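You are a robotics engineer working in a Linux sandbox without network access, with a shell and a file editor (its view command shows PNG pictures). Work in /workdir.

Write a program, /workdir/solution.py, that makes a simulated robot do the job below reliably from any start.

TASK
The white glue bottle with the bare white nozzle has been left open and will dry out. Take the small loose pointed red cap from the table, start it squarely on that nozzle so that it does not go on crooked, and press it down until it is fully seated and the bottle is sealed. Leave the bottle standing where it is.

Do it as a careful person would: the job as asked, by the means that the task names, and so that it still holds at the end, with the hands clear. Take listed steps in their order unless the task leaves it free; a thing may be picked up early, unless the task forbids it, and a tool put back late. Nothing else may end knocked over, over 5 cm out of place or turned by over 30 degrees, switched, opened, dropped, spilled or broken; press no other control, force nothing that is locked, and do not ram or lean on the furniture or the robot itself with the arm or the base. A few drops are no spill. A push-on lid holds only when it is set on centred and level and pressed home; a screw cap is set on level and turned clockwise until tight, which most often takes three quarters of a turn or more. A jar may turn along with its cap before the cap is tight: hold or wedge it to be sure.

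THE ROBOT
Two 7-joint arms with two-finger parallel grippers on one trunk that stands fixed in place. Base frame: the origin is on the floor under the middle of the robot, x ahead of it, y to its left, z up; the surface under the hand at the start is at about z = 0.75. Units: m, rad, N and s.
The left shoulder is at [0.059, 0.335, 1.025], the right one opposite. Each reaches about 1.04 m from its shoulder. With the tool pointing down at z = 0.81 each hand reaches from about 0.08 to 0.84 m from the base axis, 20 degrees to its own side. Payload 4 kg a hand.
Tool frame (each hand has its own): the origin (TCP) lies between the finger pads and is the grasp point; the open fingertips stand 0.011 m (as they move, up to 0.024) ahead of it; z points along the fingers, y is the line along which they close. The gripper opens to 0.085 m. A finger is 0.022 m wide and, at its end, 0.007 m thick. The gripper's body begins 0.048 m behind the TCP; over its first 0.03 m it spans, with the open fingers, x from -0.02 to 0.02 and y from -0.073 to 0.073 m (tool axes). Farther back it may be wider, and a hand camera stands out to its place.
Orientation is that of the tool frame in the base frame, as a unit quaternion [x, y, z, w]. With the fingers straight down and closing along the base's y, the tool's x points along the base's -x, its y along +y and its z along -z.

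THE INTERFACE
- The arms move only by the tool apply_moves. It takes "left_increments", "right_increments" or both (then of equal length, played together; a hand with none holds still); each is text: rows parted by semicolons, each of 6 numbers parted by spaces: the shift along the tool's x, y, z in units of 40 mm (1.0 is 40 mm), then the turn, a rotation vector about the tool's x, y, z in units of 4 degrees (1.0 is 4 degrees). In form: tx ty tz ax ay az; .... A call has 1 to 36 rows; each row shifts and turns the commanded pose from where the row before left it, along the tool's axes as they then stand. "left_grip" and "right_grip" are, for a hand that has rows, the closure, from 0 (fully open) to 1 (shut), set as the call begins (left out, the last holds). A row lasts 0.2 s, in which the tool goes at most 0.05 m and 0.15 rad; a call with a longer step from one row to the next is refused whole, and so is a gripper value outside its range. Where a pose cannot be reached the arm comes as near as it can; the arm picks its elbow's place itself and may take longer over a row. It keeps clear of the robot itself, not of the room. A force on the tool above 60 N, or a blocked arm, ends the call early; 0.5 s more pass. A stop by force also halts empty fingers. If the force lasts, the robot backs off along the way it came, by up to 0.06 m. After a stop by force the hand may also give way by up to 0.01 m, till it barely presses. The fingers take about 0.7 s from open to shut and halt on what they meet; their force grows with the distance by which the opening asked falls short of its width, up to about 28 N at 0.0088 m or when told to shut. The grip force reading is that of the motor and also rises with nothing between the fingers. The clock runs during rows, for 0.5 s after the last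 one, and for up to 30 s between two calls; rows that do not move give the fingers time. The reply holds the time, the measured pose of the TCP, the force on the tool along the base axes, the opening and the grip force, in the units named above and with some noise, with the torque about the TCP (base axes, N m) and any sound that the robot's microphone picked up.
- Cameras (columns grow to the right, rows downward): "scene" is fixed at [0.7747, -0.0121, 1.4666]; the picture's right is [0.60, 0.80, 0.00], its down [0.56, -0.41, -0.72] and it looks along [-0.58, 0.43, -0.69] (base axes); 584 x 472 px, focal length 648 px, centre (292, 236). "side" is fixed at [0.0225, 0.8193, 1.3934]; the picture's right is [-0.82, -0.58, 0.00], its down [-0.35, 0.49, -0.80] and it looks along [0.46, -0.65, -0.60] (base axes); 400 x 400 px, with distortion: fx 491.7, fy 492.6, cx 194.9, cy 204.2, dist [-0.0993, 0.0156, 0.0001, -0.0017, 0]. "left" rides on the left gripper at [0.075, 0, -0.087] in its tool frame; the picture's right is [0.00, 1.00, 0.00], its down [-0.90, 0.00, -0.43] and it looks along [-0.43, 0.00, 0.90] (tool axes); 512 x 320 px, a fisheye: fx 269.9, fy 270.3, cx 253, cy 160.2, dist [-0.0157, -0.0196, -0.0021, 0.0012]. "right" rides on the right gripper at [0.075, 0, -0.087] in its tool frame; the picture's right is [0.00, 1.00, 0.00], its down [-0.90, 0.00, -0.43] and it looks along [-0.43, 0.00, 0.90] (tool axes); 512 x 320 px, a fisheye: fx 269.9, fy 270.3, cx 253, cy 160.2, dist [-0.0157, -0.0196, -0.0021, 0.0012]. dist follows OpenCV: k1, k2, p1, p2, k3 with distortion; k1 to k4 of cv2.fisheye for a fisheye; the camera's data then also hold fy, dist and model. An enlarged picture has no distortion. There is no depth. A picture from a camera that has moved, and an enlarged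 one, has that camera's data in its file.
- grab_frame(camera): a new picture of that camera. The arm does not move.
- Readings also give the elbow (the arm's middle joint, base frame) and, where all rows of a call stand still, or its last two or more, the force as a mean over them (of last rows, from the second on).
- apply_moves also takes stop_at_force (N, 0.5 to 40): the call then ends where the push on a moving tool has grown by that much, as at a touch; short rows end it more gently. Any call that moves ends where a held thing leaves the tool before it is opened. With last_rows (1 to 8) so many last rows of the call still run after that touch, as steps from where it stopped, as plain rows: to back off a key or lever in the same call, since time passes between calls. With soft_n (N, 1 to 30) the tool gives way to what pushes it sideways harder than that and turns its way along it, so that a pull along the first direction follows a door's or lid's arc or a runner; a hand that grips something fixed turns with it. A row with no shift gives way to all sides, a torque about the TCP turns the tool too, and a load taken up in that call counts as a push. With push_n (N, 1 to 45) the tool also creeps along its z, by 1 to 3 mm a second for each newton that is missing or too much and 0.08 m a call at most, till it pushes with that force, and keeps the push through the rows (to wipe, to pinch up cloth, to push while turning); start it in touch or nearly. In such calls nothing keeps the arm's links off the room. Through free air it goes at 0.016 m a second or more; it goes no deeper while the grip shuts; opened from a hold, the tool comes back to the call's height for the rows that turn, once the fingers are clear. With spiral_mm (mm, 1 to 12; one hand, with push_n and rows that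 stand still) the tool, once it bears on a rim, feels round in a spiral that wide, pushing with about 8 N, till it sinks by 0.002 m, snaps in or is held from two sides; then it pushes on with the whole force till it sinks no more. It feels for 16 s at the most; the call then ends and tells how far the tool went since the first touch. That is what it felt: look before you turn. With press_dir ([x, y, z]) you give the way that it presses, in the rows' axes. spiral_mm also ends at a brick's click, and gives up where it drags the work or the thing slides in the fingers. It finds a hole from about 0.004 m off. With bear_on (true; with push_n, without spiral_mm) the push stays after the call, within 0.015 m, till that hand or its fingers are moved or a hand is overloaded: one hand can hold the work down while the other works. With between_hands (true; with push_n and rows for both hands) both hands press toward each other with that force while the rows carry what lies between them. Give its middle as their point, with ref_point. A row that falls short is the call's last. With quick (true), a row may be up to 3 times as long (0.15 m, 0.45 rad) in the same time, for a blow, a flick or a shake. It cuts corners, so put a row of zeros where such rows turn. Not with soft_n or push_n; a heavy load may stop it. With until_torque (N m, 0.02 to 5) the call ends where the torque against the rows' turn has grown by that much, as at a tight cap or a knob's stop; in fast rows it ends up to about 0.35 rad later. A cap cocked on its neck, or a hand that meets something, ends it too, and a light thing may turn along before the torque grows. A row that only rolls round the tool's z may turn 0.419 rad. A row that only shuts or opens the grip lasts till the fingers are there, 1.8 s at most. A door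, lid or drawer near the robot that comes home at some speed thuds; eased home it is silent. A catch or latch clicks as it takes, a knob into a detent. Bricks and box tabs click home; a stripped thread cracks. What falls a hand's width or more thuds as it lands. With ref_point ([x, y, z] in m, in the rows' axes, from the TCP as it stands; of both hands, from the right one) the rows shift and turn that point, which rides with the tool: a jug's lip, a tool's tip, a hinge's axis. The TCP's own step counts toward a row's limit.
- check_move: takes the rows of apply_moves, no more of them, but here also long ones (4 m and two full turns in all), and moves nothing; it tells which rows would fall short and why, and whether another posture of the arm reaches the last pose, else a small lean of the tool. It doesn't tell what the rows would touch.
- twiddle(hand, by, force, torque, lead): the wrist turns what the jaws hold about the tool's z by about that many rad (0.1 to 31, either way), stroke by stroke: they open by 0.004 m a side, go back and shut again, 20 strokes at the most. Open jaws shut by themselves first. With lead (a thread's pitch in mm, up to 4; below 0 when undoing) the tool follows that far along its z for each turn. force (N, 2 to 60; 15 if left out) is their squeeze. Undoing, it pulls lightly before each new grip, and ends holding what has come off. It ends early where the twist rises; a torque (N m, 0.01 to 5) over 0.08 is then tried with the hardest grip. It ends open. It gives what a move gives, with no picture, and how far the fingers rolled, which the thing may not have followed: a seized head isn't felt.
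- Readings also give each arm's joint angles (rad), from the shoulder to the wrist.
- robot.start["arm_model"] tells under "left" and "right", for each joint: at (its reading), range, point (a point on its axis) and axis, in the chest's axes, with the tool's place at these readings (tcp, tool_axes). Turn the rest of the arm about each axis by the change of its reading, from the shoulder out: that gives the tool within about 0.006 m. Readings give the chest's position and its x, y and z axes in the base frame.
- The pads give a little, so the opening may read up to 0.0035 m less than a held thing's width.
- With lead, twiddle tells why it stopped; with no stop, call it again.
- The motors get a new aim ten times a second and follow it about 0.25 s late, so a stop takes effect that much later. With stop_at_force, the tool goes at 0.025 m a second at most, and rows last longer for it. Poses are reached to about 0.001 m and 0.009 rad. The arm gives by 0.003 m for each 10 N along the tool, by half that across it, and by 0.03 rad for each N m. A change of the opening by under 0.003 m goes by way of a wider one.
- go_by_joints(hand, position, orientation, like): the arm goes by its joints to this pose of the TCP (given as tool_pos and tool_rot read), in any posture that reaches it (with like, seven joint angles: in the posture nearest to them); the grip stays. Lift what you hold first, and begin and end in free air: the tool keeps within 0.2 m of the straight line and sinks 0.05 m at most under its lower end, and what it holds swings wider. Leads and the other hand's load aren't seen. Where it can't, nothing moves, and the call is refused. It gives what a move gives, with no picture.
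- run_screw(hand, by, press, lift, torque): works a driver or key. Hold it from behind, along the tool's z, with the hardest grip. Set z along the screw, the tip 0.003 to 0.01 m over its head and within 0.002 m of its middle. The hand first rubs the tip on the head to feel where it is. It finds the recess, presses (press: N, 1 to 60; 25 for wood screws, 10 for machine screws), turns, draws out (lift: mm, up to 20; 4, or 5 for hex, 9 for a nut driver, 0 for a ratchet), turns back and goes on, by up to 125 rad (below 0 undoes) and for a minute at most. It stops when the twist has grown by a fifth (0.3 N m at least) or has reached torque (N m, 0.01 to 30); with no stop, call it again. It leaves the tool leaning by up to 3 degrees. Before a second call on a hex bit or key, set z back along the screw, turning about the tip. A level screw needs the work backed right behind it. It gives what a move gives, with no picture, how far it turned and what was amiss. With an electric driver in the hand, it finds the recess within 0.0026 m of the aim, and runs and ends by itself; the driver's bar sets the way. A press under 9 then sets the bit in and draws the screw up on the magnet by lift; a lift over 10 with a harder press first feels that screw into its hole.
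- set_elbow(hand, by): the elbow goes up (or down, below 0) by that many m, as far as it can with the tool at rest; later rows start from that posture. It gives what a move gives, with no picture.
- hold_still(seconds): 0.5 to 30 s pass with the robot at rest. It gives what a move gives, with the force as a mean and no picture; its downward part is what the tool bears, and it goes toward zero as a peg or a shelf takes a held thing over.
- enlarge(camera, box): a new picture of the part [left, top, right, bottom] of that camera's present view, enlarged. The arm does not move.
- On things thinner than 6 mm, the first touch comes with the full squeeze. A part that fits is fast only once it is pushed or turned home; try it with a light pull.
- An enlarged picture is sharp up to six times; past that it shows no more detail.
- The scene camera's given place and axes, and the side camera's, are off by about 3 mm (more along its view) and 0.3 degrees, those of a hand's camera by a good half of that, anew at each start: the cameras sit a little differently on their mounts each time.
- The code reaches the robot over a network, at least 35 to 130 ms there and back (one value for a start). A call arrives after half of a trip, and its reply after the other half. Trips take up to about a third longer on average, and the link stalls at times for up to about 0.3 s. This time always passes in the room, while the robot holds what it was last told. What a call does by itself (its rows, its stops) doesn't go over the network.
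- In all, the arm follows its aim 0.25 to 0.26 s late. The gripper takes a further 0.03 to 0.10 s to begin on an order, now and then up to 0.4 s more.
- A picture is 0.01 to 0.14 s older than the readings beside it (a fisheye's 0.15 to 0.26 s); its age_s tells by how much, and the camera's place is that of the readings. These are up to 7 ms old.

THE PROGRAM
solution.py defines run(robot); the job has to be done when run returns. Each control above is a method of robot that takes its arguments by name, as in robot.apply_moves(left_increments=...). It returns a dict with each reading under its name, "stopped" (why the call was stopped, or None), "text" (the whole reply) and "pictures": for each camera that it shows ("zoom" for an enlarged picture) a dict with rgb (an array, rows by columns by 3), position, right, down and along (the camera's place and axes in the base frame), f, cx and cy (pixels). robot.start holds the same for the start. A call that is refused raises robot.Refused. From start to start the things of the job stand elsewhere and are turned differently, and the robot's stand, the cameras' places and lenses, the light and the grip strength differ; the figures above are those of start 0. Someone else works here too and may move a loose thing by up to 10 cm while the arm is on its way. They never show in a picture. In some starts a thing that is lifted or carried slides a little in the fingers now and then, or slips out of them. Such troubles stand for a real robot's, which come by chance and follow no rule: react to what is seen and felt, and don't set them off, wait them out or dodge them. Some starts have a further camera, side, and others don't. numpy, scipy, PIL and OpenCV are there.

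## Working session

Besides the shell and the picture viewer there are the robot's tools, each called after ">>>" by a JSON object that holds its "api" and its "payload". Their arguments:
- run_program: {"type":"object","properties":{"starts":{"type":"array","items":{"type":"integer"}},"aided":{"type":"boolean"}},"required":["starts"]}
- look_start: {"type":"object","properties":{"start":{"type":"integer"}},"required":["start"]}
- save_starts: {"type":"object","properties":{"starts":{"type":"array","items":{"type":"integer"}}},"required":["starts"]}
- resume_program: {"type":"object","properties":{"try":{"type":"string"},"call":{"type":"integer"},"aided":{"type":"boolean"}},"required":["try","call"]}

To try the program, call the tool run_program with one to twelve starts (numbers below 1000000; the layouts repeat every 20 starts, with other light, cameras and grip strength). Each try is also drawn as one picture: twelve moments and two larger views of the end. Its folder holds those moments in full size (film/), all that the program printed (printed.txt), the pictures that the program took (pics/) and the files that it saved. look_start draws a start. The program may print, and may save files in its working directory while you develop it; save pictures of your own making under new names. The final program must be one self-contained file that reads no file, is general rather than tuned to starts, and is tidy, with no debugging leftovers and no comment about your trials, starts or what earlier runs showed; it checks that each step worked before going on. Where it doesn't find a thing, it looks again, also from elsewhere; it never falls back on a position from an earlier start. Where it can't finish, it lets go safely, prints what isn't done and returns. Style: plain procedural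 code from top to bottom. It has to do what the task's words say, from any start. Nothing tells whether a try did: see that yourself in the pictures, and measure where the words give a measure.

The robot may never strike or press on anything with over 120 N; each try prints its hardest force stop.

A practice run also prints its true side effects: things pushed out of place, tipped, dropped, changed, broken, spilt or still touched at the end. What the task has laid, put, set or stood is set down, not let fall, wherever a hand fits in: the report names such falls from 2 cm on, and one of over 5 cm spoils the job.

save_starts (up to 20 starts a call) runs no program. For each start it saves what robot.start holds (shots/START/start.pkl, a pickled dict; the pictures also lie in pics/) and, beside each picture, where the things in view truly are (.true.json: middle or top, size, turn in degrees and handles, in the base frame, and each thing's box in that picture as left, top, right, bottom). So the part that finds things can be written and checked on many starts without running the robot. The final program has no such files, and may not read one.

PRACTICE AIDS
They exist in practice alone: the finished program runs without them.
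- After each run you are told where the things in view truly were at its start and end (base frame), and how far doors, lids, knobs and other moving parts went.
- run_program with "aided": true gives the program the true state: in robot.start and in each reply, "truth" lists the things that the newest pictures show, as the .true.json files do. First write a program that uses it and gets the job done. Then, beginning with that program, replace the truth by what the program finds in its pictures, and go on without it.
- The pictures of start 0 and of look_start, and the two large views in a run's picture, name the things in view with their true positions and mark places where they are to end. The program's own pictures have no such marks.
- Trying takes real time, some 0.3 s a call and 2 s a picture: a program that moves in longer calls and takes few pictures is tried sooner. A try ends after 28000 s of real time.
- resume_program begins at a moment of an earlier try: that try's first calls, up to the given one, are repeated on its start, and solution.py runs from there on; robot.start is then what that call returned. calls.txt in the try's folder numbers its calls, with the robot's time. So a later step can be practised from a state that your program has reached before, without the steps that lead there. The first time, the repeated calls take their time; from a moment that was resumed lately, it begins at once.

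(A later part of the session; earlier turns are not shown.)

View /workdir/dev/final_sheet.png

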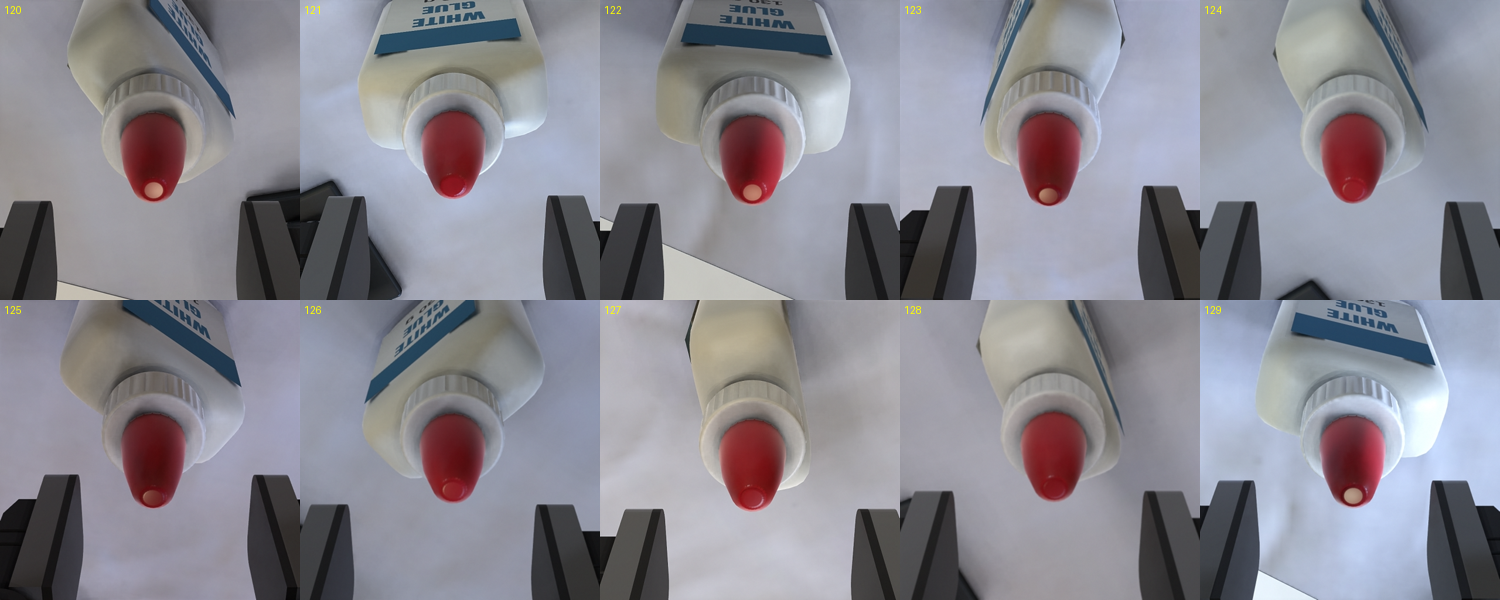

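>>> {"api": "run_program", "payload": {"starts": [130,131,132,133,134,135,136,137,138,139]}}

```text
start 130: the program ran to its end; ended at 101 s after 67 calls; force stops 0; side effects: none; picture: runs/029_start130/film.png
truly, at the start (base frame, m): spare glue bottle middle [0.599, 0.131, 0.814], turned -157.0 degrees; count key middle [0.677, -0.117, 0.804], slid to -0.0 (shut 0.0, open 0.006); clear key middle [0.693, -0.101, 0.803], slid to -0.0 (shut 0.0, open 0.006); tally counter middle [0.686, -0.113, 0.773], turned 45.0 degrees; batch card middle [0.589, -0.243, 0.75], turned -163.0 degrees; rubber stamp middle [0.585, -0.342, 0.789], turned 107.0 degrees; paste cap middle [0.768, -0.041, 0.765], turned 67.0 degrees; ink pad middle [0.492, -0.372, 0.758], turned 45.0 degrees; spare glue cap middle [0.7, 0.148, 0.763], turned 45.0 degrees
truly, at the end (base frame, m): spare glue bottle middle [0.599, 0.13, 0.814], turned -158.0 degrees; spare glue cap middle [0.599, 0.13, 0.872], turned 38.0 degrees; count key middle [0.677, -0.117, 0.804], slid to -0.0 (shut 0.0, open 0.006); paste cap middle [0.768, -0.041, 0.765], turned 67.0 degrees; tally counter middle [0.686, -0.113, 0.773], turned 45.0 degrees; paper paste bottle middle [0.821, -0.063, 0.765], turned 67.0 degrees; ink pad middle [0.492, -0.372, 0.758], turned 45.0 degrees; tape dispenser middle [0.917, 0.008, 0.782], turned 137.0 degrees; tape roll middle [0.93, -0.004, 0.802], turned to -0.0 degrees (shut 0.0, open 360.0); rubber stamp middle [0.585, -0.342, 0.789], turned 107.0 degrees; pen cap middle [0.948, 0.039, 0.757], turned 44.0 degrees
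truly, parts that move: count key slides from 0 (shut) to 6 (open) mm: -0 at the start, -0 to -0 on the way, -0 at the end; clear key slides from 0 (shut) to 6 (open) mm: -0 at the start, -0 to -0 on the way, -0 at the end; tape roll turns from 0 (shut) to 360 (open) degrees: -0 at the start, -0 to -0 on the way, -0 at the end
The cap is seated and the bottle is sealed.

start 131: the program ran to its end; ended at 102 s after 68 calls; force stops 0; side effects: none; picture: runs/029_start131/film.png
truly, at the start (base frame, m): spare glue bottle middle [0.489, -0.1, 0.814], turned 109.0 degrees; count key middle [0.677, -0.188, 0.804], slid to -0.0 (shut 0.0, open 0.006); batch card middle [0.589, -0.313, 0.75], turned -163.0 degrees; clear key middle [0.693, -0.171, 0.803], slid to -0.0 (shut 0.0, open 0.006); rubber stamp middle [0.585, -0.412, 0.789], turned 107.0 degrees; tally counter middle [0.686, -0.184, 0.773], turned 45.0 degrees; ink pad middle [0.492, -0.442, 0.758], turned 45.0 degrees; paste cap middle [0.768, -0.112, 0.765], turned 67.0 degrees; spare glue cap middle [0.7, 0.078, 0.763], turned 45.0 degrees
truly, at the end (base frame, m): spare glue bottle middle [0.489, -0.1, 0.814], turned 109.0 degrees; spare glue cap middle [0.489, -0.1, 0.872], turned 37.0 degrees; count key middle [0.677, -0.188, 0.804], slid to -0.0 (shut 0.0, open 0.006); clear key middle [0.693, -0.171, 0.803], slid to -0.0 (shut 0.0, open 0.006); tally counter middle [0.686, -0.184, 0.773], turned 45.0 degrees; batch card middle [0.589, -0.313, 0.75], turned -163.0 degrees; paste cap middle [0.768, -0.112, 0.765], turned 67.0 degrees; rubber stamp middle [0.585, -0.412, 0.789], turned 107.0 degrees; ink pad middle [0.492, -0.442, 0.758], turned 45.0 degrees;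 paper paste bottle middle [0.821, -0.134, 0.765], turned 67.0 degrees
truly, parts that move: count key slides from 0 (shut) to 6 (open) mm: -0 at the start, -0 to -0 on the way, -0 at the end; clear key slides from 0 (shut) to 6 (open) mm: -0 at the start, -0 to -0 on the way, -0 at the end; tape roll turns from 0 (shut) to 360 (open) degrees: -0 at the start, -0 to -0 on the way, -0 at the end
The cap is seated and the bottle is sealed.

start 132: the program ran to its end; ended at 92 s after 63 calls; force stops 0; side effects: none; picture: runs/029_start132/film.png
truly, at the start (base frame, m): spare glue bottle middle [0.357, 0.363, 0.814], turned 127.0 degrees; spare glue cap middle [0.44, 0.5, 0.763], turned 90.0 degrees; paste cap middle [0.622, 0.414, 0.765], turned 112.0 degrees; clear key middle [0.611, 0.319, 0.803], slid to -0.0 (shut 0.0, open 0.006); batch card middle [0.638, 0.145, 0.75], turned -118.0 degrees; count key middle [0.611, 0.296, 0.804], slid to -0.0 (shut 0.0, open 0.006); ink pad middle [0.66, -0.015, 0.758], turned 90.0 degrees; rubber stamp middle [0.705, 0.072, 0.789], turned 152.0 degrees; tape dispenser middle [0.693, 0.555, 0.782], turned -178.0 degrees; tape roll middle [0.71, 0.555, 0.802], turned to -0.0 degrees (shut 0.0, open 360.0); tally counter middle [0.615, 0.305, 0.773], turned 90.0 degrees; paper paste bottle middle [0.675, 0.436, 0.765], turned 112.0 degrees; pen cap middle [0.693, 0.598, 0.757], turned 89.0 degrees
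truly, at the end (base frame, m): spare glue bottle middle [0.357, 0.363, 0.814], turned 127.0 degrees; spare glue cap middle [0.357, 0.363, 0.872], turned 88.0 degrees; clear key middle [0.611, 0.319, 0.803], slid to -0.0 (shut 0.0, open 0.006); count key middle [0.611, 0.296, 0.804], slid to -0.0 (shut 0.0, open 0.006); tally counter middle [0.615, 0.305, 0.773], turned 90.0 degrees; paste cap middle [0.622, 0.414, 0.765], turned 112.0 degrees; paper paste bottle middle [0.675, 0.436, 0.765], turned 112.0 degrees; batch card middle [0.638, 0.145, 0.75], turned -118.0 degrees
truly, parts that move: clear key slides from 0 (shut) to 6 (open) mm: -0 at the start, -0 to -0 on the way, -0 at the end; count key slides from 0 (shut) to 6 (open) mm: -0 at the start, -0 to -0 on the way, -0 at the end; tape roll turns from 0 (shut) to 360 (open) degrees: -0 at the start, -0 to -0 on the way, -0 at the end
The cap is seated and the bottle is sealed.

start 133: the program ran to its end; ended at 110 s after 65 calls; force stops 0; side effects: none; picture: runs/029_start133/film.png
truly, at the start (base frame, m): spare glue bottle middle [0.66, -0.109, 0.814], turned -131.0 degrees; count key middle [0.677, -0.188, 0.804], slid to -0.0 (shut 0.0, open 0.006); batch card middle [0.589, -0.313, 0.75], turned -163.0 degrees; clear key middle [0.693, -0.171, 0.803], slid to -0.0 (shut 0.0, open 0.006); rubber stamp middle [0.585, -0.412, 0.789], turned 107.0 degrees; tally counter middle [0.686, -0.184, 0.773], turned 45.0 degrees; ink pad middle [0.492, -0.442, 0.758], turned 45.0 degrees; spare glue cap middle [0.7, 0.078, 0.763], turned 45.0 degrees; paste cap middle [0.768, -0.112, 0.765], turned 67.0 degrees
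truly, at the end (base frame, m): spare glue bottle middle [0.66, -0.109, 0.814], turned -130.0 degrees; spare glue cap middle [0.66, -0.109, 0.872], turned 53.0 degrees; clear key middle [0.693, -0.171, 0.803], slid to -0.0 (shut 0.0, open 0.006); count key middle [0.677, -0.188, 0.804], slid to -0.0 (shut 0.0, open 0.006); tally counter middle [0.686, -0.184, 0.773], turned 45.0 degrees; paste cap middle [0.768, -0.112, 0.765], turned 67.0 degrees; paper paste bottle middle [0.821, -0.134, 0.765], turned 67.0 degrees; batch card middle [0.589, -0.313, 0.75], turned -163.0 degrees; tape roll middle [0.93, -0.074, 0.802], turned to -0.0 degrees (shut 0.0, open 360.0); tape dispenser middle [0.917, -0.062, 0.782], turned 137.0 degrees; pen cap middle [0.948, -0.032, 0.757], turned 44.0 degrees; rubber stamp middle [0.585, -0.412, 0.789], turned 107.0 degrees; ballpoint pen middle [0.99, -0.067, 0.755], turned 44.0 degrees; banded sleeve middle [0.825, -0.453, 0.787]; banded sleeve middle [0.825, -0.454, 0.789]; bundle's top sleeve middle [0.826, -0.456, 0.79]
truly, parts that move: count key slides from 0 (shut) to 6 (open) mm: -0 at the start, -0 to -0 on the way, -0 at the end; clear key slides from 0 (shut) to 6 (open) mm: -0 at the start, -0 to -0 on the way, -0 at the end; tape roll turns from 0 (shut) to 360 (open) degrees: -0 at the start, -0 to -0 on the way, -0 at the end
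The cap is seated and the bottle is sealed.

start 134: the program ran to its end; ended at 107 s after 66 calls; force stops 0; side effects: none; picture: runs/029_start134/film.png
truly, at the start (base frame, m): spare glue bottle middle [0.614, -0.144, 0.814], turned -169.0 degrees; count key middle [0.677, -0.258, 0.804], slid to -0.0 (shut 0.0, open 0.006); clear key middle [0.693, -0.242, 0.803], slid to -0.0 (shut 0.0, open 0.006); batch card middle [0.589, -0.384, 0.75], turned -163.0 degrees; tally counter middle [0.686, -0.255, 0.773], turned 45.0 degrees; rubber stamp middle [0.585, -0.483, 0.789], turned 107.0 degrees; spare glue cap middle [0.7, 0.007, 0.763], turned 45.0 degrees; ink pad middle [0.492, -0.513, 0.758], turned 45.0 degrees; paste cap middle [0.768, -0.182, 0.765], turned 67.0 degrees
truly, at the end (base frame, m): spare glue bottle middle [0.614, -0.144, 0.814], turned -169.0 degrees; spare glue cap middle [0.614, -0.144, 0.872], turned 35.0 degrees; clear key middle [0.693, -0.242, 0.803], slid to -0.0 (shut 0.0, open 0.006); count key middle [0.677, -0.258, 0.804], slid to -0.0 (shut 0.0, open 0.006); tally counter middle [0.686, -0.255, 0.773], turned 45.0 degrees; paste cap middle [0.768, -0.182, 0.765], turned 67.0 degrees; paper paste bottle middle [0.821, -0.205, 0.765], turned 67.0 degrees; batch card middle [0.589, -0.384, 0.75], turned -163.0 degrees; tape roll middle [0.93, -0.145, 0.802], turned to -0.0 degrees (shut 0.0, open 360.0); tape dispenser middle [0.917, -0.133, 0.782], turned 137.0 degrees; rubber stamp middle [0.585, -0.483, 0.789], turned 107.0 degrees; pen cap middle [0.948, -0.103, 0.757], turned 44.0 degrees
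truly, parts that move: count key slides from 0 (shut) to 6 (open) mm: -0 at the start, -0 to -0 on the way, -0 at the end; clear key slides from 0 (shut) to 6 (open) mm: -0 at the start, -0 to -0 on the way, -0 at the end; tape roll turns from 0 (shut) to 360 (open) degrees: -0 at the start, -0 to -0 on the way, -0 at the end
The cap is seated and the bottle is sealed.

start 135: the program ran to its end; ended at 96 s after 65 calls; force stops 0; side effects: none; picture: runs/029_start135/film.png
truly, at the start (base frame, m): spare glue bottle middle [0.486, 0.356, 0.814], turned -125.0 degrees; spare glue cap middle [0.39, 0.5, 0.763], turned 90.0 degrees; batch card middle [0.588, 0.145, 0.75], turned -118.0 degrees; ink pad middle [0.61, -0.015, 0.758], turned 90.0 degrees; rubber stamp middle [0.655, 0.072, 0.789], turned 152.0 degrees; count key middle [0.561, 0.296, 0.804], slid to -0.0 (shut 0.0, open 0.006); paste cap middle [0.572, 0.415, 0.765], turned 112.0 degrees; clear key middle [0.561, 0.319, 0.803], slid to -0.0 (shut 0.0, open 0.006); tape roll middle [0.66, 0.556, 0.802], turned to -0.0 degrees (shut 0.0, open 360.0); tape dispenser middle [0.643, 0.555, 0.782], turned -178.0 degrees; tally counter middle [0.565, 0.305, 0.773], turned 90.0 degrees; paper paste bottle middle [0.625, 0.436, 0.765], turned 112.0 degrees; pen cap middle [0.643, 0.598, 0.757], turned 89.0 degrees
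truly, at the end (base frame, m): spare glue bottle middle [0.486, 0.356, 0.814], turned -124.0 degrees; spare glue cap middle [0.486, 0.356, 0.872], turned 80.0 degrees; clear key middle [0.561, 0.319, 0.803], slid to -0.0 (shut 0.0, open 0.006); count key middle [0.561, 0.296, 0.804], slid to -0.0 (shut 0.0, open 0.006); tally counter middle [0.565, 0.305, 0.773], turned 90.0 degrees; paste cap middle [0.572, 0.415, 0.765], turned 112.0 degrees; paper paste bottle middle [0.625, 0.436, 0.765], turned 112.0 degrees; tape roll middle [0.66, 0.556, 0.802], turned to -0.0 degrees (shut 0.0, open 360.0); tape dispenser middle [0.643, 0.555, 0.782], turned -178.0 degrees; batch card middle [0.588, 0.145, 0.75], turned -118.0 degrees; pen cap middle [0.643, 0.598, 0.757], turned 89.0 degrees; rubber stamp middle [0.655, 0.072, 0.789], turned 152.0 degrees; ballpoint pen middle [0.697, 0.603, 0.755], turned 89.0 degrees; banded sleeve middle [0.855, 0.213, 0.789]; bundle's top sleeve middle [0.856, 0.212, 0.79]
truly, parts that move: count key slides from 0 (shut) to 6 (open) mm: -0 at the start, -0 to -0 on the way, -0 at the end; clear key slides from 0 (shut) to 6 (open) mm: -0 at the start, -0 to -0 on the way, -0 at the end; tape roll turns from 0 (shut) to 360 (open) degrees: -0 at the start, -0 to -0 on the way, -0 at the end
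The cap is seated and the bottle is sealed.

start 136: the program ran to its end; ended at 177 s after 122 calls; force stops 0; side effects: none; picture: runs/029_start136/film.png
truly, at the start (base frame, m): spare glue bottle middle [0.569, -0.06, 0.814], turned -51.0 degrees; count key middle [0.712, -0.223, 0.804], slid to -0.0 (shut 0.0, open 0.006); clear key middle [0.728, -0.207, 0.803], slid to -0.0 (shut 0.0, open 0.006); tally counter middle [0.721, -0.219, 0.773], turned 45.0 degrees; batch card middle [0.624, -0.349, 0.75], turned -163.0 degrees; rubber stamp middle [0.62, -0.448, 0.789], turned 107.0 degrees; ink pad middle [0.527, -0.478, 0.758], turned 45.0 degrees; paste cap middle [0.803, -0.147, 0.765], turned 67.0 degrees; spare glue cap middle [0.735, 0.042, 0.763], turned 45.0 degrees; paper paste bottle middle [0.856, -0.169, 0.765], turned 67.0 degrees
truly, at the end (base frame, m): spare glue bottle middle [0.57, -0.06, 0.814], turned -51.0 degrees; spare glue cap middle [0.57, -0.06, 0.872], turned 104.0 degrees; count key middle [0.712, -0.223, 0.804], slid to -0.0 (shut 0.0, open 0.006); clear key middle [0.728, -0.207, 0.803], slid to -0.0 (shut 0.0, open 0.006); tally counter middle [0.721, -0.219, 0.773], turned 45.0 degrees; paste cap middle [0.803, -0.147, 0.765], turned 67.0 degrees; batch card middle [0.624, -0.349, 0.75], turned -163.0 degrees; paper paste bottle middle [0.856, -0.169, 0.765], turned 67.0 degrees; ink pad middle [0.527, -0.478, 0.758], turned 45.0 degrees; rubber stamp middle [0.62, -0.448, 0.789], turned 107.0 degrees; tape roll middle [0.966, -0.11, 0.802], turned to -0.0 degrees (shut 0.0, open 360.0); tape dispenser middle [0.953, -0.098, 0.782], turned 137.0 degrees
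truly, parts that move: count key slides from 0 (shut) to 6 (open) mm: -0 at the start, -0 to -0 on the way, -0 at the end; clear key slides from 0 (shut) to 6 (open) mm: -0 at the start, -0 to -0 on the way, -0 at the end; tape roll turns from 0 (shut) to 360 (open) degrees: -0 at the start, -0 to -0 on the way, -0 at the end
The cap is seated and the bottle is sealed.

start 137: the program ran to its end; ended at 104 s after 67 calls; force stops 0; side effects: none; picture: runs/029_start137/film.png
truly, at the start (base frame, m): spare glue bottle middle [0.331, 0.292, 0.814], turned -173.0 degrees; spare glue cap middle [0.39, 0.55, 0.763], turned 90.0 degrees; rubber stamp middle [0.655, 0.122, 0.789], turned 152.0 degrees; ink pad middle [0.61, 0.035, 0.758], turned 90.0 degrees; batch card middle [0.588, 0.195, 0.75], turned -118.0 degrees; tape roll middle [0.66, 0.605, 0.802], turned to -0.0 degrees (shut 0.0, open 360.0); paste cap middle [0.572, 0.464, 0.765], turned 112.0 degrees; clear key middle [0.561, 0.369, 0.803], slid to -0.0 (shut 0.0, open 0.006); tape dispenser middle [0.643, 0.605, 0.782], turned -178.0 degrees; count key middle [0.561, 0.346, 0.804], slid to -0.0 (shut 0.0, open 0.006); paper paste bottle middle [0.625, 0.486, 0.765], turned 112.0 degrees; pen cap middle [0.643, 0.648, 0.757], turned 89.0 degrees; tally counter middle [0.565, 0.355, 0.773], turned 90.0 degrees; ballpoint pen middle [0.697, 0.653, 0.755], turned 89.0 degrees
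truly, at the end (base frame, m): spare glue bottle middle [0.331, 0.292, 0.814], turned -173.0 degrees; spare glue cap middle [0.331, 0.292, 0.872], turned 101.0 degrees; count key middle [0.561, 0.346, 0.804], slid to -0.0 (shut 0.0, open 0.006); clear key middle [0.561, 0.369, 0.803], slid to -0.0 (shut 0.0, open 0.006); tally counter middle [0.565, 0.355, 0.773], turned 90.0 degrees; batch card middle [0.588, 0.195, 0.75], turned -118.0 degrees; paste cap middle [0.572, 0.464, 0.765], turned 112.0 degrees; rubber stamp middle [0.655, 0.122, 0.789], turned 152.0 degrees; paper paste bottle middle [0.625, 0.486, 0.765], turned 112.0 degrees
truly, parts that move: tape roll turns from 0 (shut) to 360 (open) degrees: -0 at the start, -0 to -0 on the way, -0 at the end; clear key slides from 0 (shut) to 6 (open) mm: -0 at the start, -0 to -0 on the way, -0 at the end; count key slides from 0 (shut) to 6 (open) mm: -0 at the start, -0 to -0 on the way, -0 at the end
The cap is seated and the bottle is sealed.

start 138: the program ran to its end; ended at 281 s after 188 calls; force stops 0; side effects: none; picture: runs/029_start138/film.png
truly, at the start (base frame, m): spare glue bottle middle [0.518, -0.074, 0.814], turned -89.0 degrees; count key middle [0.677, -0.188, 0.804], slid to -0.0 (shut 0.0, open 0.006); clear key middle [0.693, -0.171, 0.803], slid to -0.0 (shut 0.0, open 0.006); tally counter middle [0.686, -0.184, 0.773], turned 45.0 degrees; batch card middle [0.589, -0.313, 0.75], turned -163.0 degrees; rubber stamp middle [0.585, -0.412, 0.789], turned 107.0 degrees; paste cap middle [0.768, -0.112, 0.765], turned 67.0 degrees; ink pad middle [0.492, -0.442, 0.758], turned 45.0 degrees; paper paste bottle middle [0.821, -0.134, 0.765], turned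 67.0 degrees; spare glue cap middle [0.7, 0.078, 0.763], turned 45.0 degrees
truly, at the end (base frame, m): spare glue bottle middle [0.518, -0.074, 0.814], turned -88.0 degrees; spare glue cap middle [0.518, -0.074, 0.872], turned -175.0 degrees; count key middle [0.677, -0.188, 0.804], slid to -0.0 (shut 0.0, open 0.006); clear key middle [0.693, -0.171, 0.803], slid to -0.0 (shut 0.0, open 0.006); tally counter middle [0.686, -0.184, 0.773], turned 45.0 degrees; paste cap middle [0.768, -0.112, 0.765], turned 67.0 degrees; batch card middle [0.589, -0.313, 0.75], turned -163.0 degrees; ink pad middle [0.492, -0.442, 0.758], turned 45.0 degrees; paper paste bottle middle [0.821, -0.134, 0.765], turned 67.0 degrees; rubber stamp middle [0.585, -0.412, 0.789], turned 107.0 degrees
truly, parts that move: count key slides from 0 (shut) to 6 (open) mm: -0 at the start, -0 to -0 on the way, -0 at the end; clear key slides from 0 (shut) to 6 (open) mm: -0 at the start, -0 to -0 on the way, -0 at the end; tape roll turns from 0 (shut) to 360 (open) degrees: -0 at the start, -0 to -0 on the way, -0 at the end
The cap is seated and the bottle is sealed.

start 139: the program ran to its end; ended at 98 s after 62 calls; force stops 0; side effects: none; picture: runs/029_start139/film.png
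truly, at the start (base frame, m): spare glue bottle middle [0.506, 0.282, 0.814], turned -154.0 degrees; spare glue cap middle [0.44, 0.5, 0.763], turned 90.0 degrees; batch card middle [0.638, 0.145, 0.75], turned -118.0 degrees; count key middle [0.611, 0.296, 0.804], slid to -0.0 (shut 0.0, open 0.006); rubber stamp middle [0.705, 0.072, 0.789], turned 152.0 degrees; ink pad middle [0.66, -0.015, 0.758], turned 90.0 degrees; clear key middle [0.611, 0.319, 0.803], slid to -0.0 (shut 0.0, open 0.006); tally counter middle [0.615, 0.305, 0.773], turned 90.0 degrees; paste cap middle [0.622, 0.414, 0.765], turned 112.0 degrees
truly, at the end (base frame, m): spare glue bottle middle [0.506, 0.282, 0.814], turned -154.0 degrees; spare glue cap middle [0.506, 0.282, 0.872], turned 79.0 degrees; count key middle [0.611, 0.296, 0.804], slid to -0.0 (shut 0.0, open 0.006); clear key middle [0.611, 0.319, 0.803], slid to -0.0 (shut 0.0, open 0.006); tally counter middle [0.615, 0.305, 0.773], turned 90.0 degrees; paste cap middle [0.622, 0.414, 0.765], turned 112.0 degrees; batch card middle [0.638, 0.145, 0.75], turned -118.0 degrees; paper paste bottle middle [0.675, 0.436, 0.765], turned 112.0 degrees; rubber stamp middle [0.705, 0.072, 0.789], turned 152.0 degrees; tape roll middle [0.71, 0.555, 0.802], turned to -0.0 degrees (shut 0.0, open 360.0); tape dispenser middle [0.693, 0.555, 0.782], turned -178.0 degrees; ink pad middle [0.66, -0.015, 0.758], turned 90.0 degrees; pen cap middle [0.693, 0.598, 0.757], turned 89.0 degrees; banded sleeve middle [0.904, 0.213, 0.787]; banded sleeve middle [0.905, 0.212, 0.789]; bundle's top sleeve middle [0.906, 0.211, 0.79]
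truly, parts that move: count key slides from 0 (shut) to 6 (open) mm: -0 at the start, -0 to -0 on the way, -0 at the end; clear key slides from 0 (shut) to 6 (open) mm: -0 at the start, -0 to -0 on the way, -0 at the end; tape roll turns from 0 (shut) to 360 (open) degrees: -0 at the start, -0 to -0 on the way, -0 at the end
The cap is seated and the bottle is sealed.
```

View /workdir/runs/029_start138/film.png

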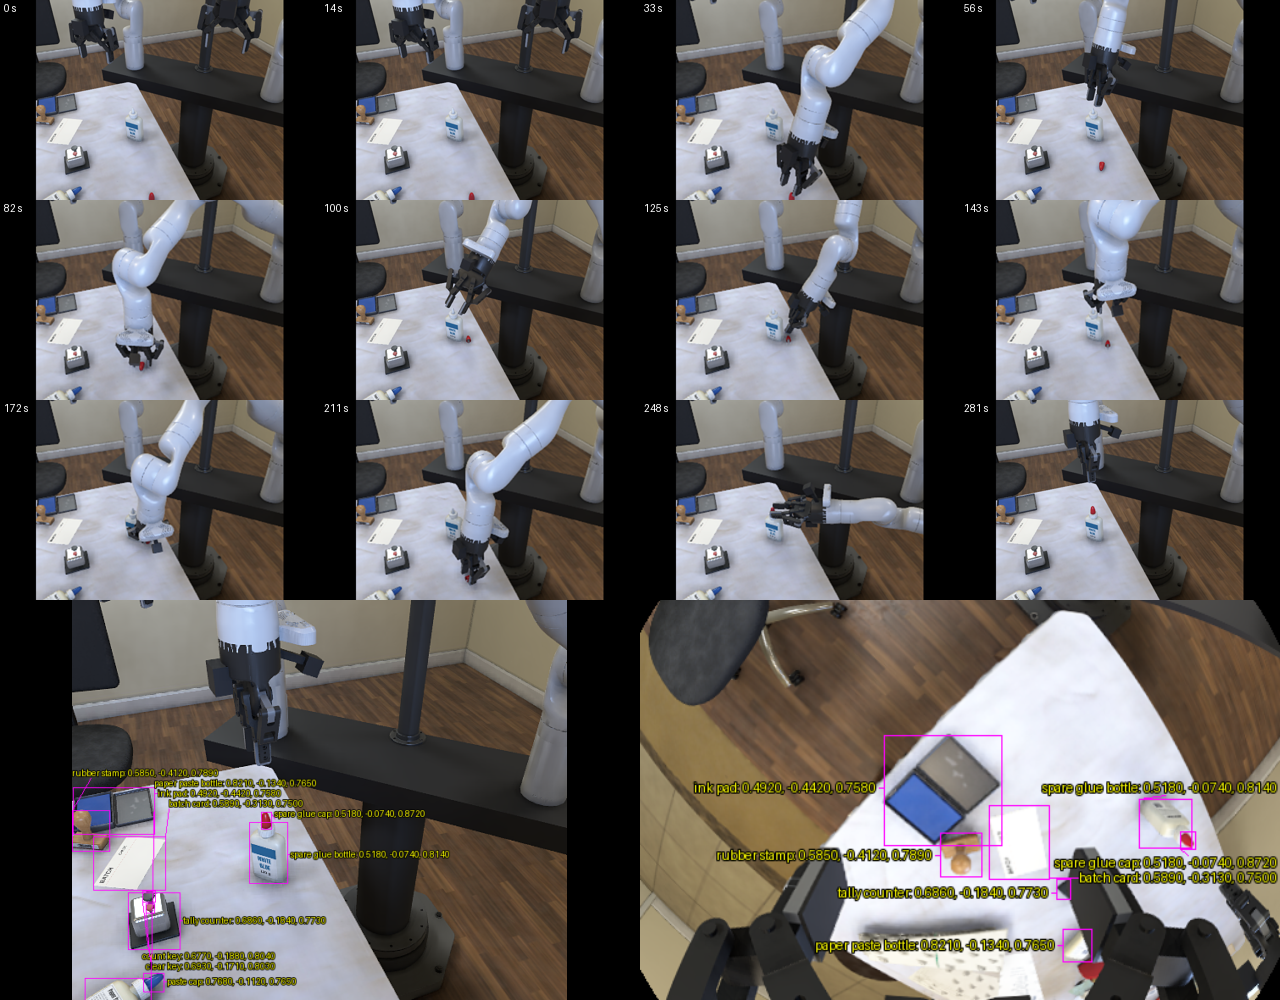

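View /workdir/runs/029_start136/film.png

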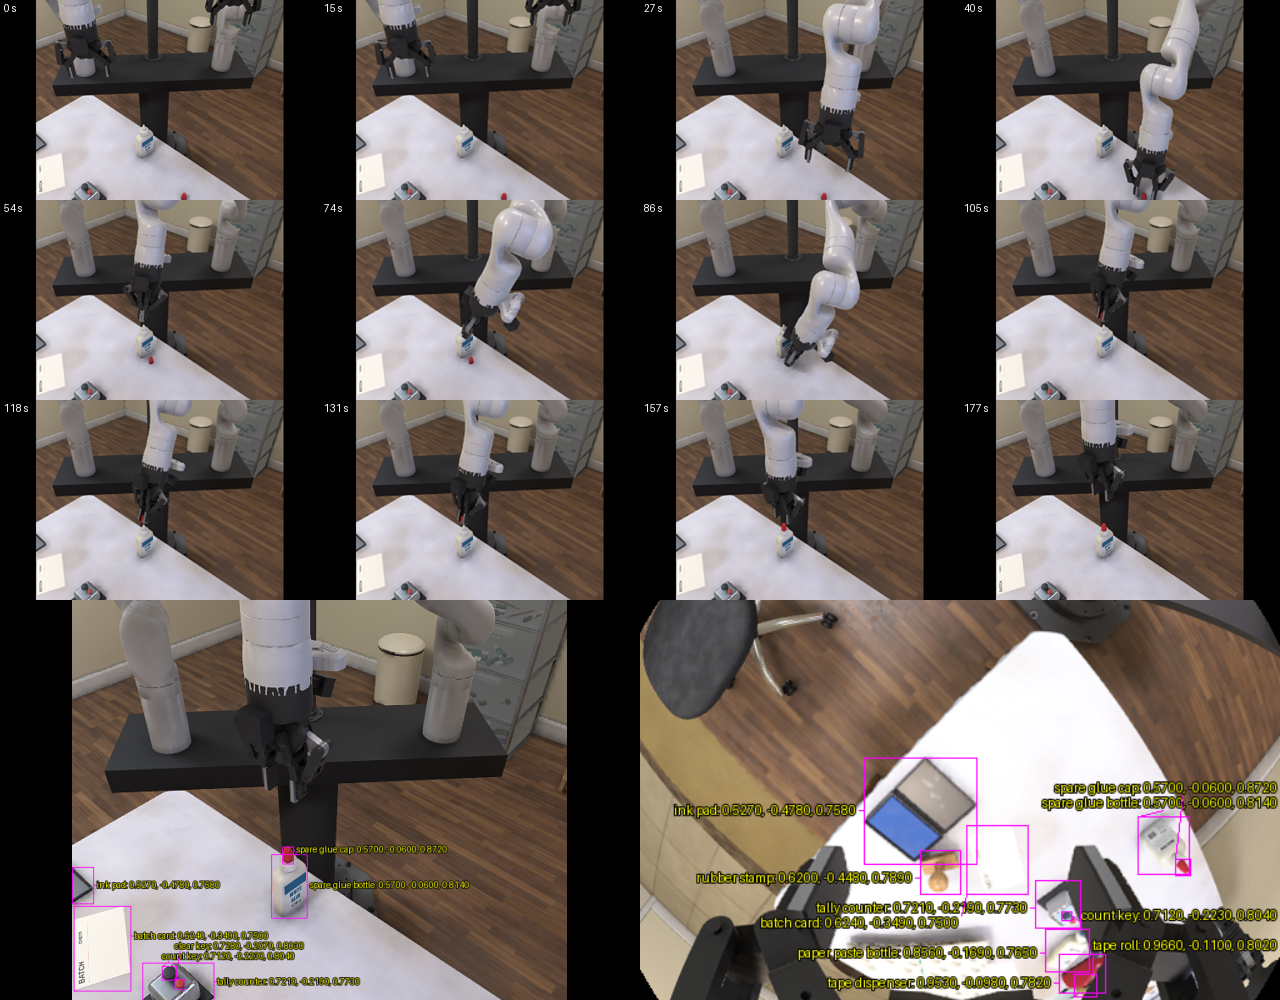

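```bash
cd /workdir && python3 - <<'E'
import glob,os
from PIL import Image, ImageDraw
sheet=Image.new('RGB',(5*300,2*300))
for i,s in enumerate(range(130,140)):
    d=f'runs/029_start{s}'
    f=sorted(glob.glob(d+'/pics/*_zoom.png'))[-1]
    im=Image.open(f).convert('RGB').resize((300,300)); ImageDraw.Draw(im).text((4,4),str(s),fill='yellow')
    sheet.paste(im,(i%5*300,i//5*300))
    calls=[l.split()[-1] for l in open(d+'/calls.txt')]
    print(s,len(calls),'hold_still',calls.count('hold_still'),'grab',calls.count('grab_frame'),'joints',calls.count('go_by_joints'))
sheet.save('dev/final_sheet2.png')
for s in (136,138):
    fs=sorted(glob.glob(f'runs/029_start{s}/pics/*_zoom.png'))
    n=len(fs); W=10; S=150
    sh=Image.new('RGB',(W*S,((n+W-1)//W)*S))
    for i,f in enumerate(fs):
        im=Image.open(f).convert('RGB').resize((S,S)); ImageDraw.Draw(im).text((3,3),os.path.basename(f)[:3],fill='yellow')
        sh.paste(im,(i%W*S,i//W*S))
    sh.save(f'dev/zooms{s}.png')
E
```

```text
130 67 hold_still 2 grab 8 joints 0
131 68 hold_still 3 grab 8 joints 0
132 63 hold_still 3 grab 8 joints 0
133 65 hold_still 2 grab 8 joints 0
134 66 hold_still 3 grab 8 joints 0
135 65 hold_still 3 grab 8 joints 0
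136 122 hold_still 4 grab 12 joints 0
137 67 hold_still 3 grab 8 joints 0
138 188 hold_still 9 grab 28 joints 0
139 62 hold_still 3 grab 8 joints 0
```

View /workdir/dev/zooms138.png

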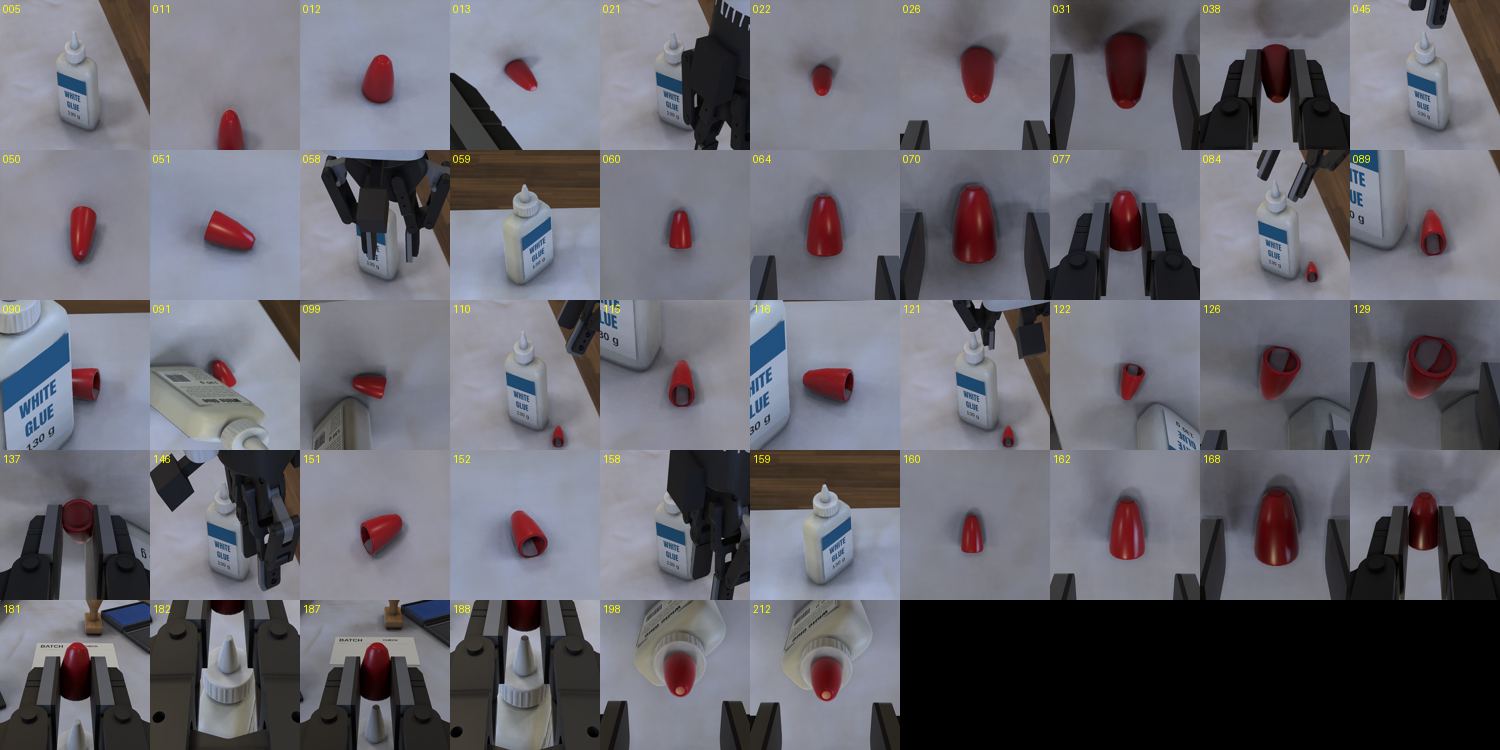

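View /workdir/dev/zooms136.png

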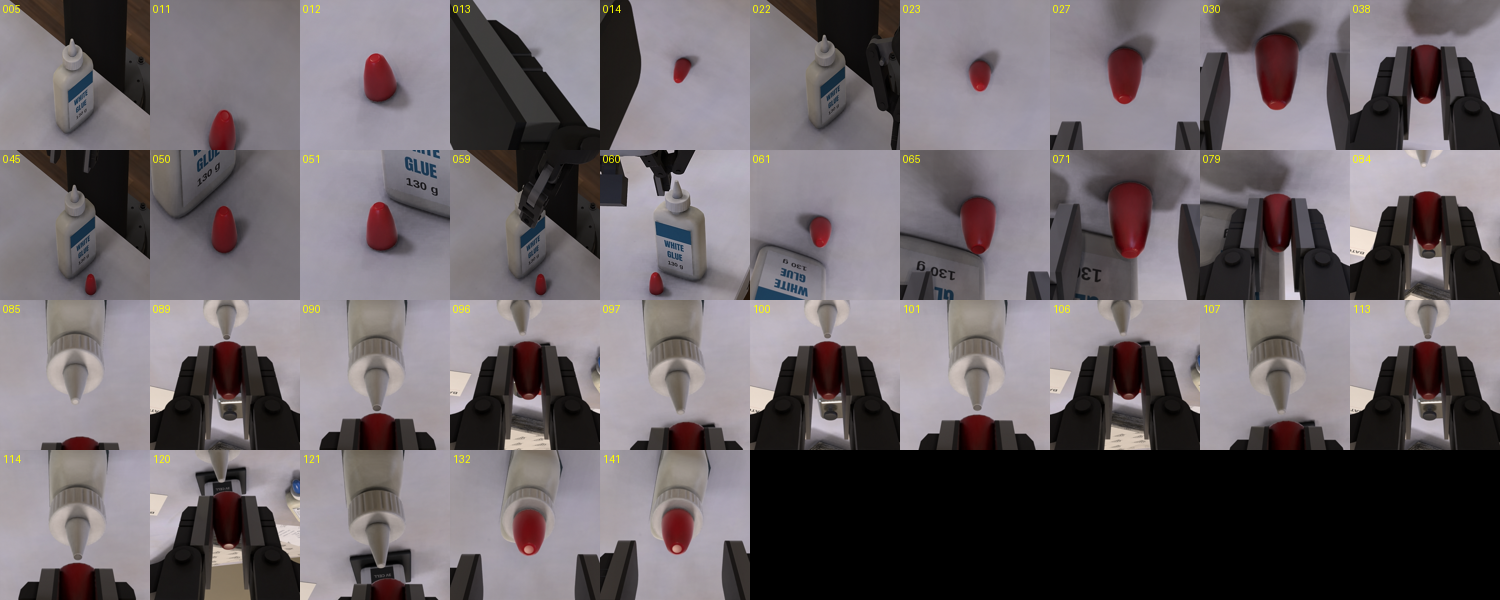

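View /workdir/dev/final_sheet2.png

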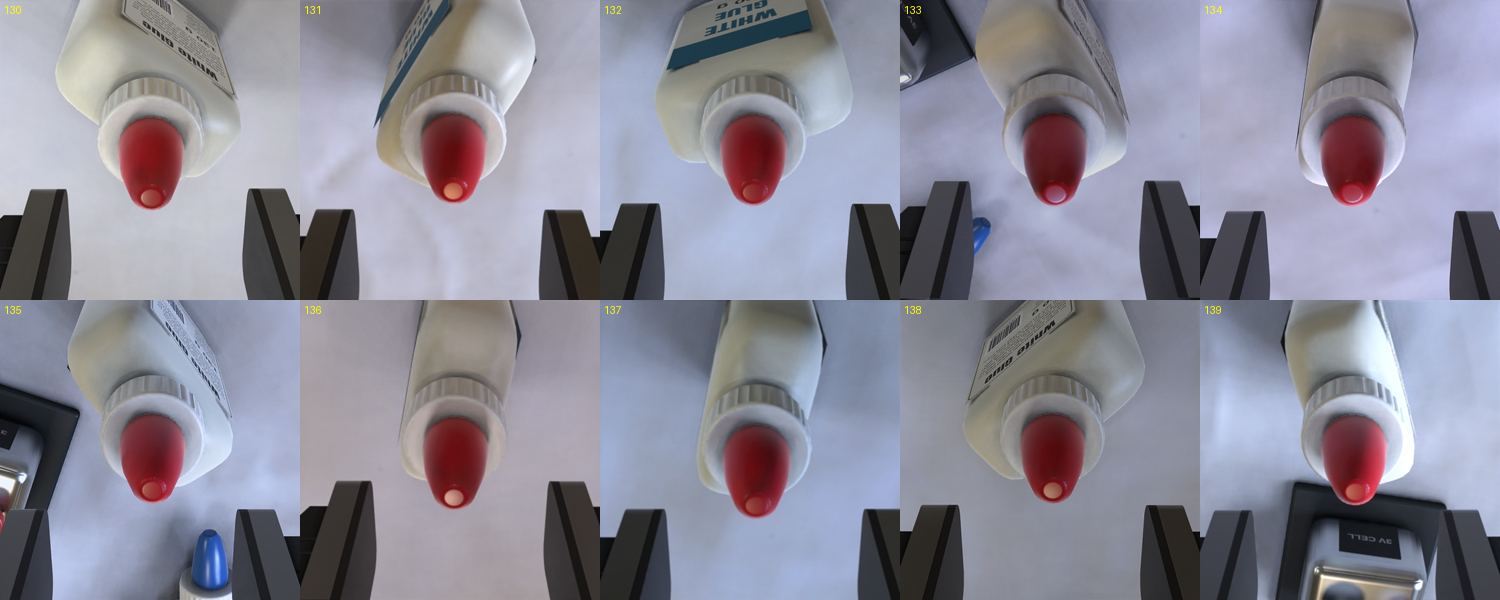

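```bash
cd /workdir && awk '{printf "%s:%s:%s  ", $1,$2,substr($4,1,5)} END{print ""}' runs/029_start138/calls.txt; echo; awk '{printf "%s:%s:%s  ", $1,$2,substr($4,1,5)} END{print ""}' runs/029_start136/calls.txt
```

```text
1:0.1:grab_  2:0.2:grab_  3:0.2:grab_  4:0.3:grab_  5:13.6:enlar  6:13.8:grab_  7:13.8:grab_  8:13.9:grab_  9:14.0:grab_  10:14.2:enlar  11:14.7:enlar  12:15.3:enlar  13:16.6:check  14:20.5:apply  15:20.5:check  16:25.3:apply  17:27.3:apply  18:27.3:enlar  19:27.6:enlar  20:32.9:apply  21:34.0:apply  22:34.1:enlar  23:36.6:apply  24:37.8:apply  25:39.0:apply  26:39.0:enlar  27:41.1:apply  28:42.1:hold_  29:43.3:apply  30:45.3:apply  31:46.7:apply  32:46.7:enlar  33:47.2:check  34:51.4:apply  35:52.5:hold_  36:53.6:apply  37:55.6:apply  38:55.6:enlar  39:55.9:grab_  40:56.0:grab_  41:56.0:grab_  42:56.1:grab_  43:56.3:enlar  44:57.0:enlar  45:57.9:check  46:57.9:check  47:65.7:apply  48:68.3:apply  49:69.8:apply  50:69.9:enlar  51:70.3:enlar  52:70.5:enlar  53:75.8:apply  54:77.0:apply  55:77.0:enlar  56:79.5:apply  57:80.7:apply  58:81.9:apply  59:83.0:apply  60:83.1:enlar  61:85.4:apply  62:86.5:hold_  63:87.7:apply  64:89.6:apply  65:91.0:apply  66:91.0:enlar  67:91.6:check  68:96.0:apply  69:97.0:hold_  70:98.2:apply  71:100.2:apply  72:100.2:enlar  73:100.5:grab_  74:100.5:grab_  75:100.6:grab_  76:100.7:grab_  77:100.9:enlar  78:101.6:enlar  79:102.3:enlar  80:103.5:grab_  81:103.6:grab_  82:103.7:grab_  83:103.8:grab_  84:106.3:check  85:112.5:apply  86:112.5:enlar  87:114.6:apply  88:116.0:apply  89:117.2:apply  90:118.3:apply  91:125.1:apply  92:130.3:apply  93:133.1:apply  94:135.0:apply  95:135.1:enlar  96:135.4:grab_  97:135.5:grab_  98:135.6:grab_  99:135.6:grab_  100:135.8:enlar  101:136.4:enlar  102:137.6:check  103:142.6:apply  104:144.1:apply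  105:144.2:enlar  106:144.5:enlar  107:149.7:apply  108:150.9:apply  109:151.1:enlar  110:153.6:apply  111:154.8:apply  112:154.8:enlar  113:156.1:apply  114:158.2:apply  115:159.3:hold_  116:160.4:apply  117:162.4:apply  118:163.8:apply  119:163.9:enlar  120:172.1:check  121:178.8:apply  122:182.5:apply  123:183.5:hold_  124:185.3:apply  125:187.9:apply  126:187.9:enlar  127:188.2:grab_  128:188.2:grab_  129:188.3:grab_  130:188.4:grab_  131:188.6:enlar  132:189.2:enlar  133:190.1:check  134:197.9:apply  135:199.3:apply  136:200.8:apply  137:200.9:enlar  138:201.2:enlar  139:201.5:enlar  140:206.8:apply  141:206.8:enlar  142:209.3:apply  143:210.5:apply  144:211.7:apply  145:212.8:apply  146:212.9:enlar  147:214.2:apply  148:215.4:apply  149:217.4:apply  150:218.5:hold_  151:219.7:apply  152:221.9:apply  153:223.3:apply  154:223.3:enlar  155:223.8:check  156:231.6:apply  157:233.2:apply  158:233.2:enlar  159:233.7:enlar  160:235.7:apply  161:236.8:apply  162:238.0:apply  163:238.1:enlar  164:238.5:enlar  165:241.1:apply  166:243.2:apply  167:244.6:apply  168:245.7:hold_  169:247.6:apply  170:249.3:apply  171:249.4:check  172:257.0:apply  173:257.0:enlar  174:259.2:apply  175:260.5:apply  176:261.7:apply  177:262.9:apply  178:264.2:apply  179:265.6:apply  180:266.7:apply  181:272.2:apply  182:273.3:hold_  183:274.5:apply  184:276.4:apply  185:276.5:enlar  186:278.3:apply  187:279.5:apply  188:281.2:apply  

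1:0.1:grab_  2:0.2:grab_  3:0.3:grab_  4:0.4:grab_  5:15.2:enlar  6:15.4:grab_  7:15.5:grab_  8:15.6:grab_  9:15.8:grab_  10:15.9:enlar  11:16.6:enlar  12:17.2:enlar  13:17.4:enlar  14:18.4:check  15:22.2:apply  16:22.3:check  17:27.3:apply  18:29.3:apply  19:29.4:enlar  20:29.6:enlar  21:35.0:apply  22:36.2:apply  23:36.3:enlar  24:38.8:apply  25:40.0:apply  26:40.1:enlar  27:42.6:apply  28:43.7:hold_  29:45.0:apply  30:47.0:apply  31:48.4:apply  32:48.5:enlar  33:49.1:check  34:53.9:apply  35:55.0:hold_  36:56.2:apply  37:58.2:apply  38:58.3:enlar  39:58.6:grab_  40:58.7:grab_  41:58.8:grab_  42:58.9:grab_  43:59.1:enlar  44:59.9:enlar  45:60.9:check  46:61.0:check  47:68.8:apply  48:72.6:apply  49:74.2:apply  50:74.3:enlar  51:74.7:enlar  52:74.9:enlar  53:80.1:apply  54:81.3:apply  55:81.4:enlar  56:83.9:apply  57:85.1:apply  58:86.3:apply  59:87.5:apply  60:87.6:enlar  61:89.0:apply  62:91.1:apply  63:92.2:hold_  64:93.4:apply  65:95.4:apply  66:96.8:apply  67:96.9:enlar  68:99.1:check  69:105.1:apply  70:105.2:enlar  71:107.6:enlar  72:109.8:apply  73:111.0:apply  74:111.1:enlar  75:113.3:enlar  76:113.9:check  77:115.3:apply  78:116.5:apply  79:117.7:apply  80:117.8:enlar  81:120.0:enlar  82:120.5:check  83:121.9:apply  84:122.0:enlar  85:124.0:enlar  86:124.5:check  87:125.9:apply  88:127.1:apply  89:127.3:enlar  90:129.4:enlar  91:129.9:check  92:131.3:apply  93:132.5:apply  94:133.7:apply  95:133.8:enlar  96:135.8:enlar  97:136.3:check  98:137.9:apply  99:139.2:apply  100:140.3:apply  101:140.4:enlar  102:142.2:enlar  103:144.9:apply  104:147.1:apply  105:149.1:apply  106:150.2:hold_  107:152.3:apply  108:153.9:apply  109:154.0:check  110:156.6:apply  111:156.7:enlar  112:158.9:apply  113:160.1:apply  114:161.7:apply  115:162.9:apply  116:168.9:apply  117:170.2:apply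  118:172.2:apply  119:172.3:enlar  120:174.1:apply  121:175.5:apply  122:177.3:apply  
```

```bash
cd /workdir && cmp solution.py runs/029_start139/solution.py && echo "final file is the one that was run" && grep -c "" solution.py
```

```text
final file is the one that was run
1038
```

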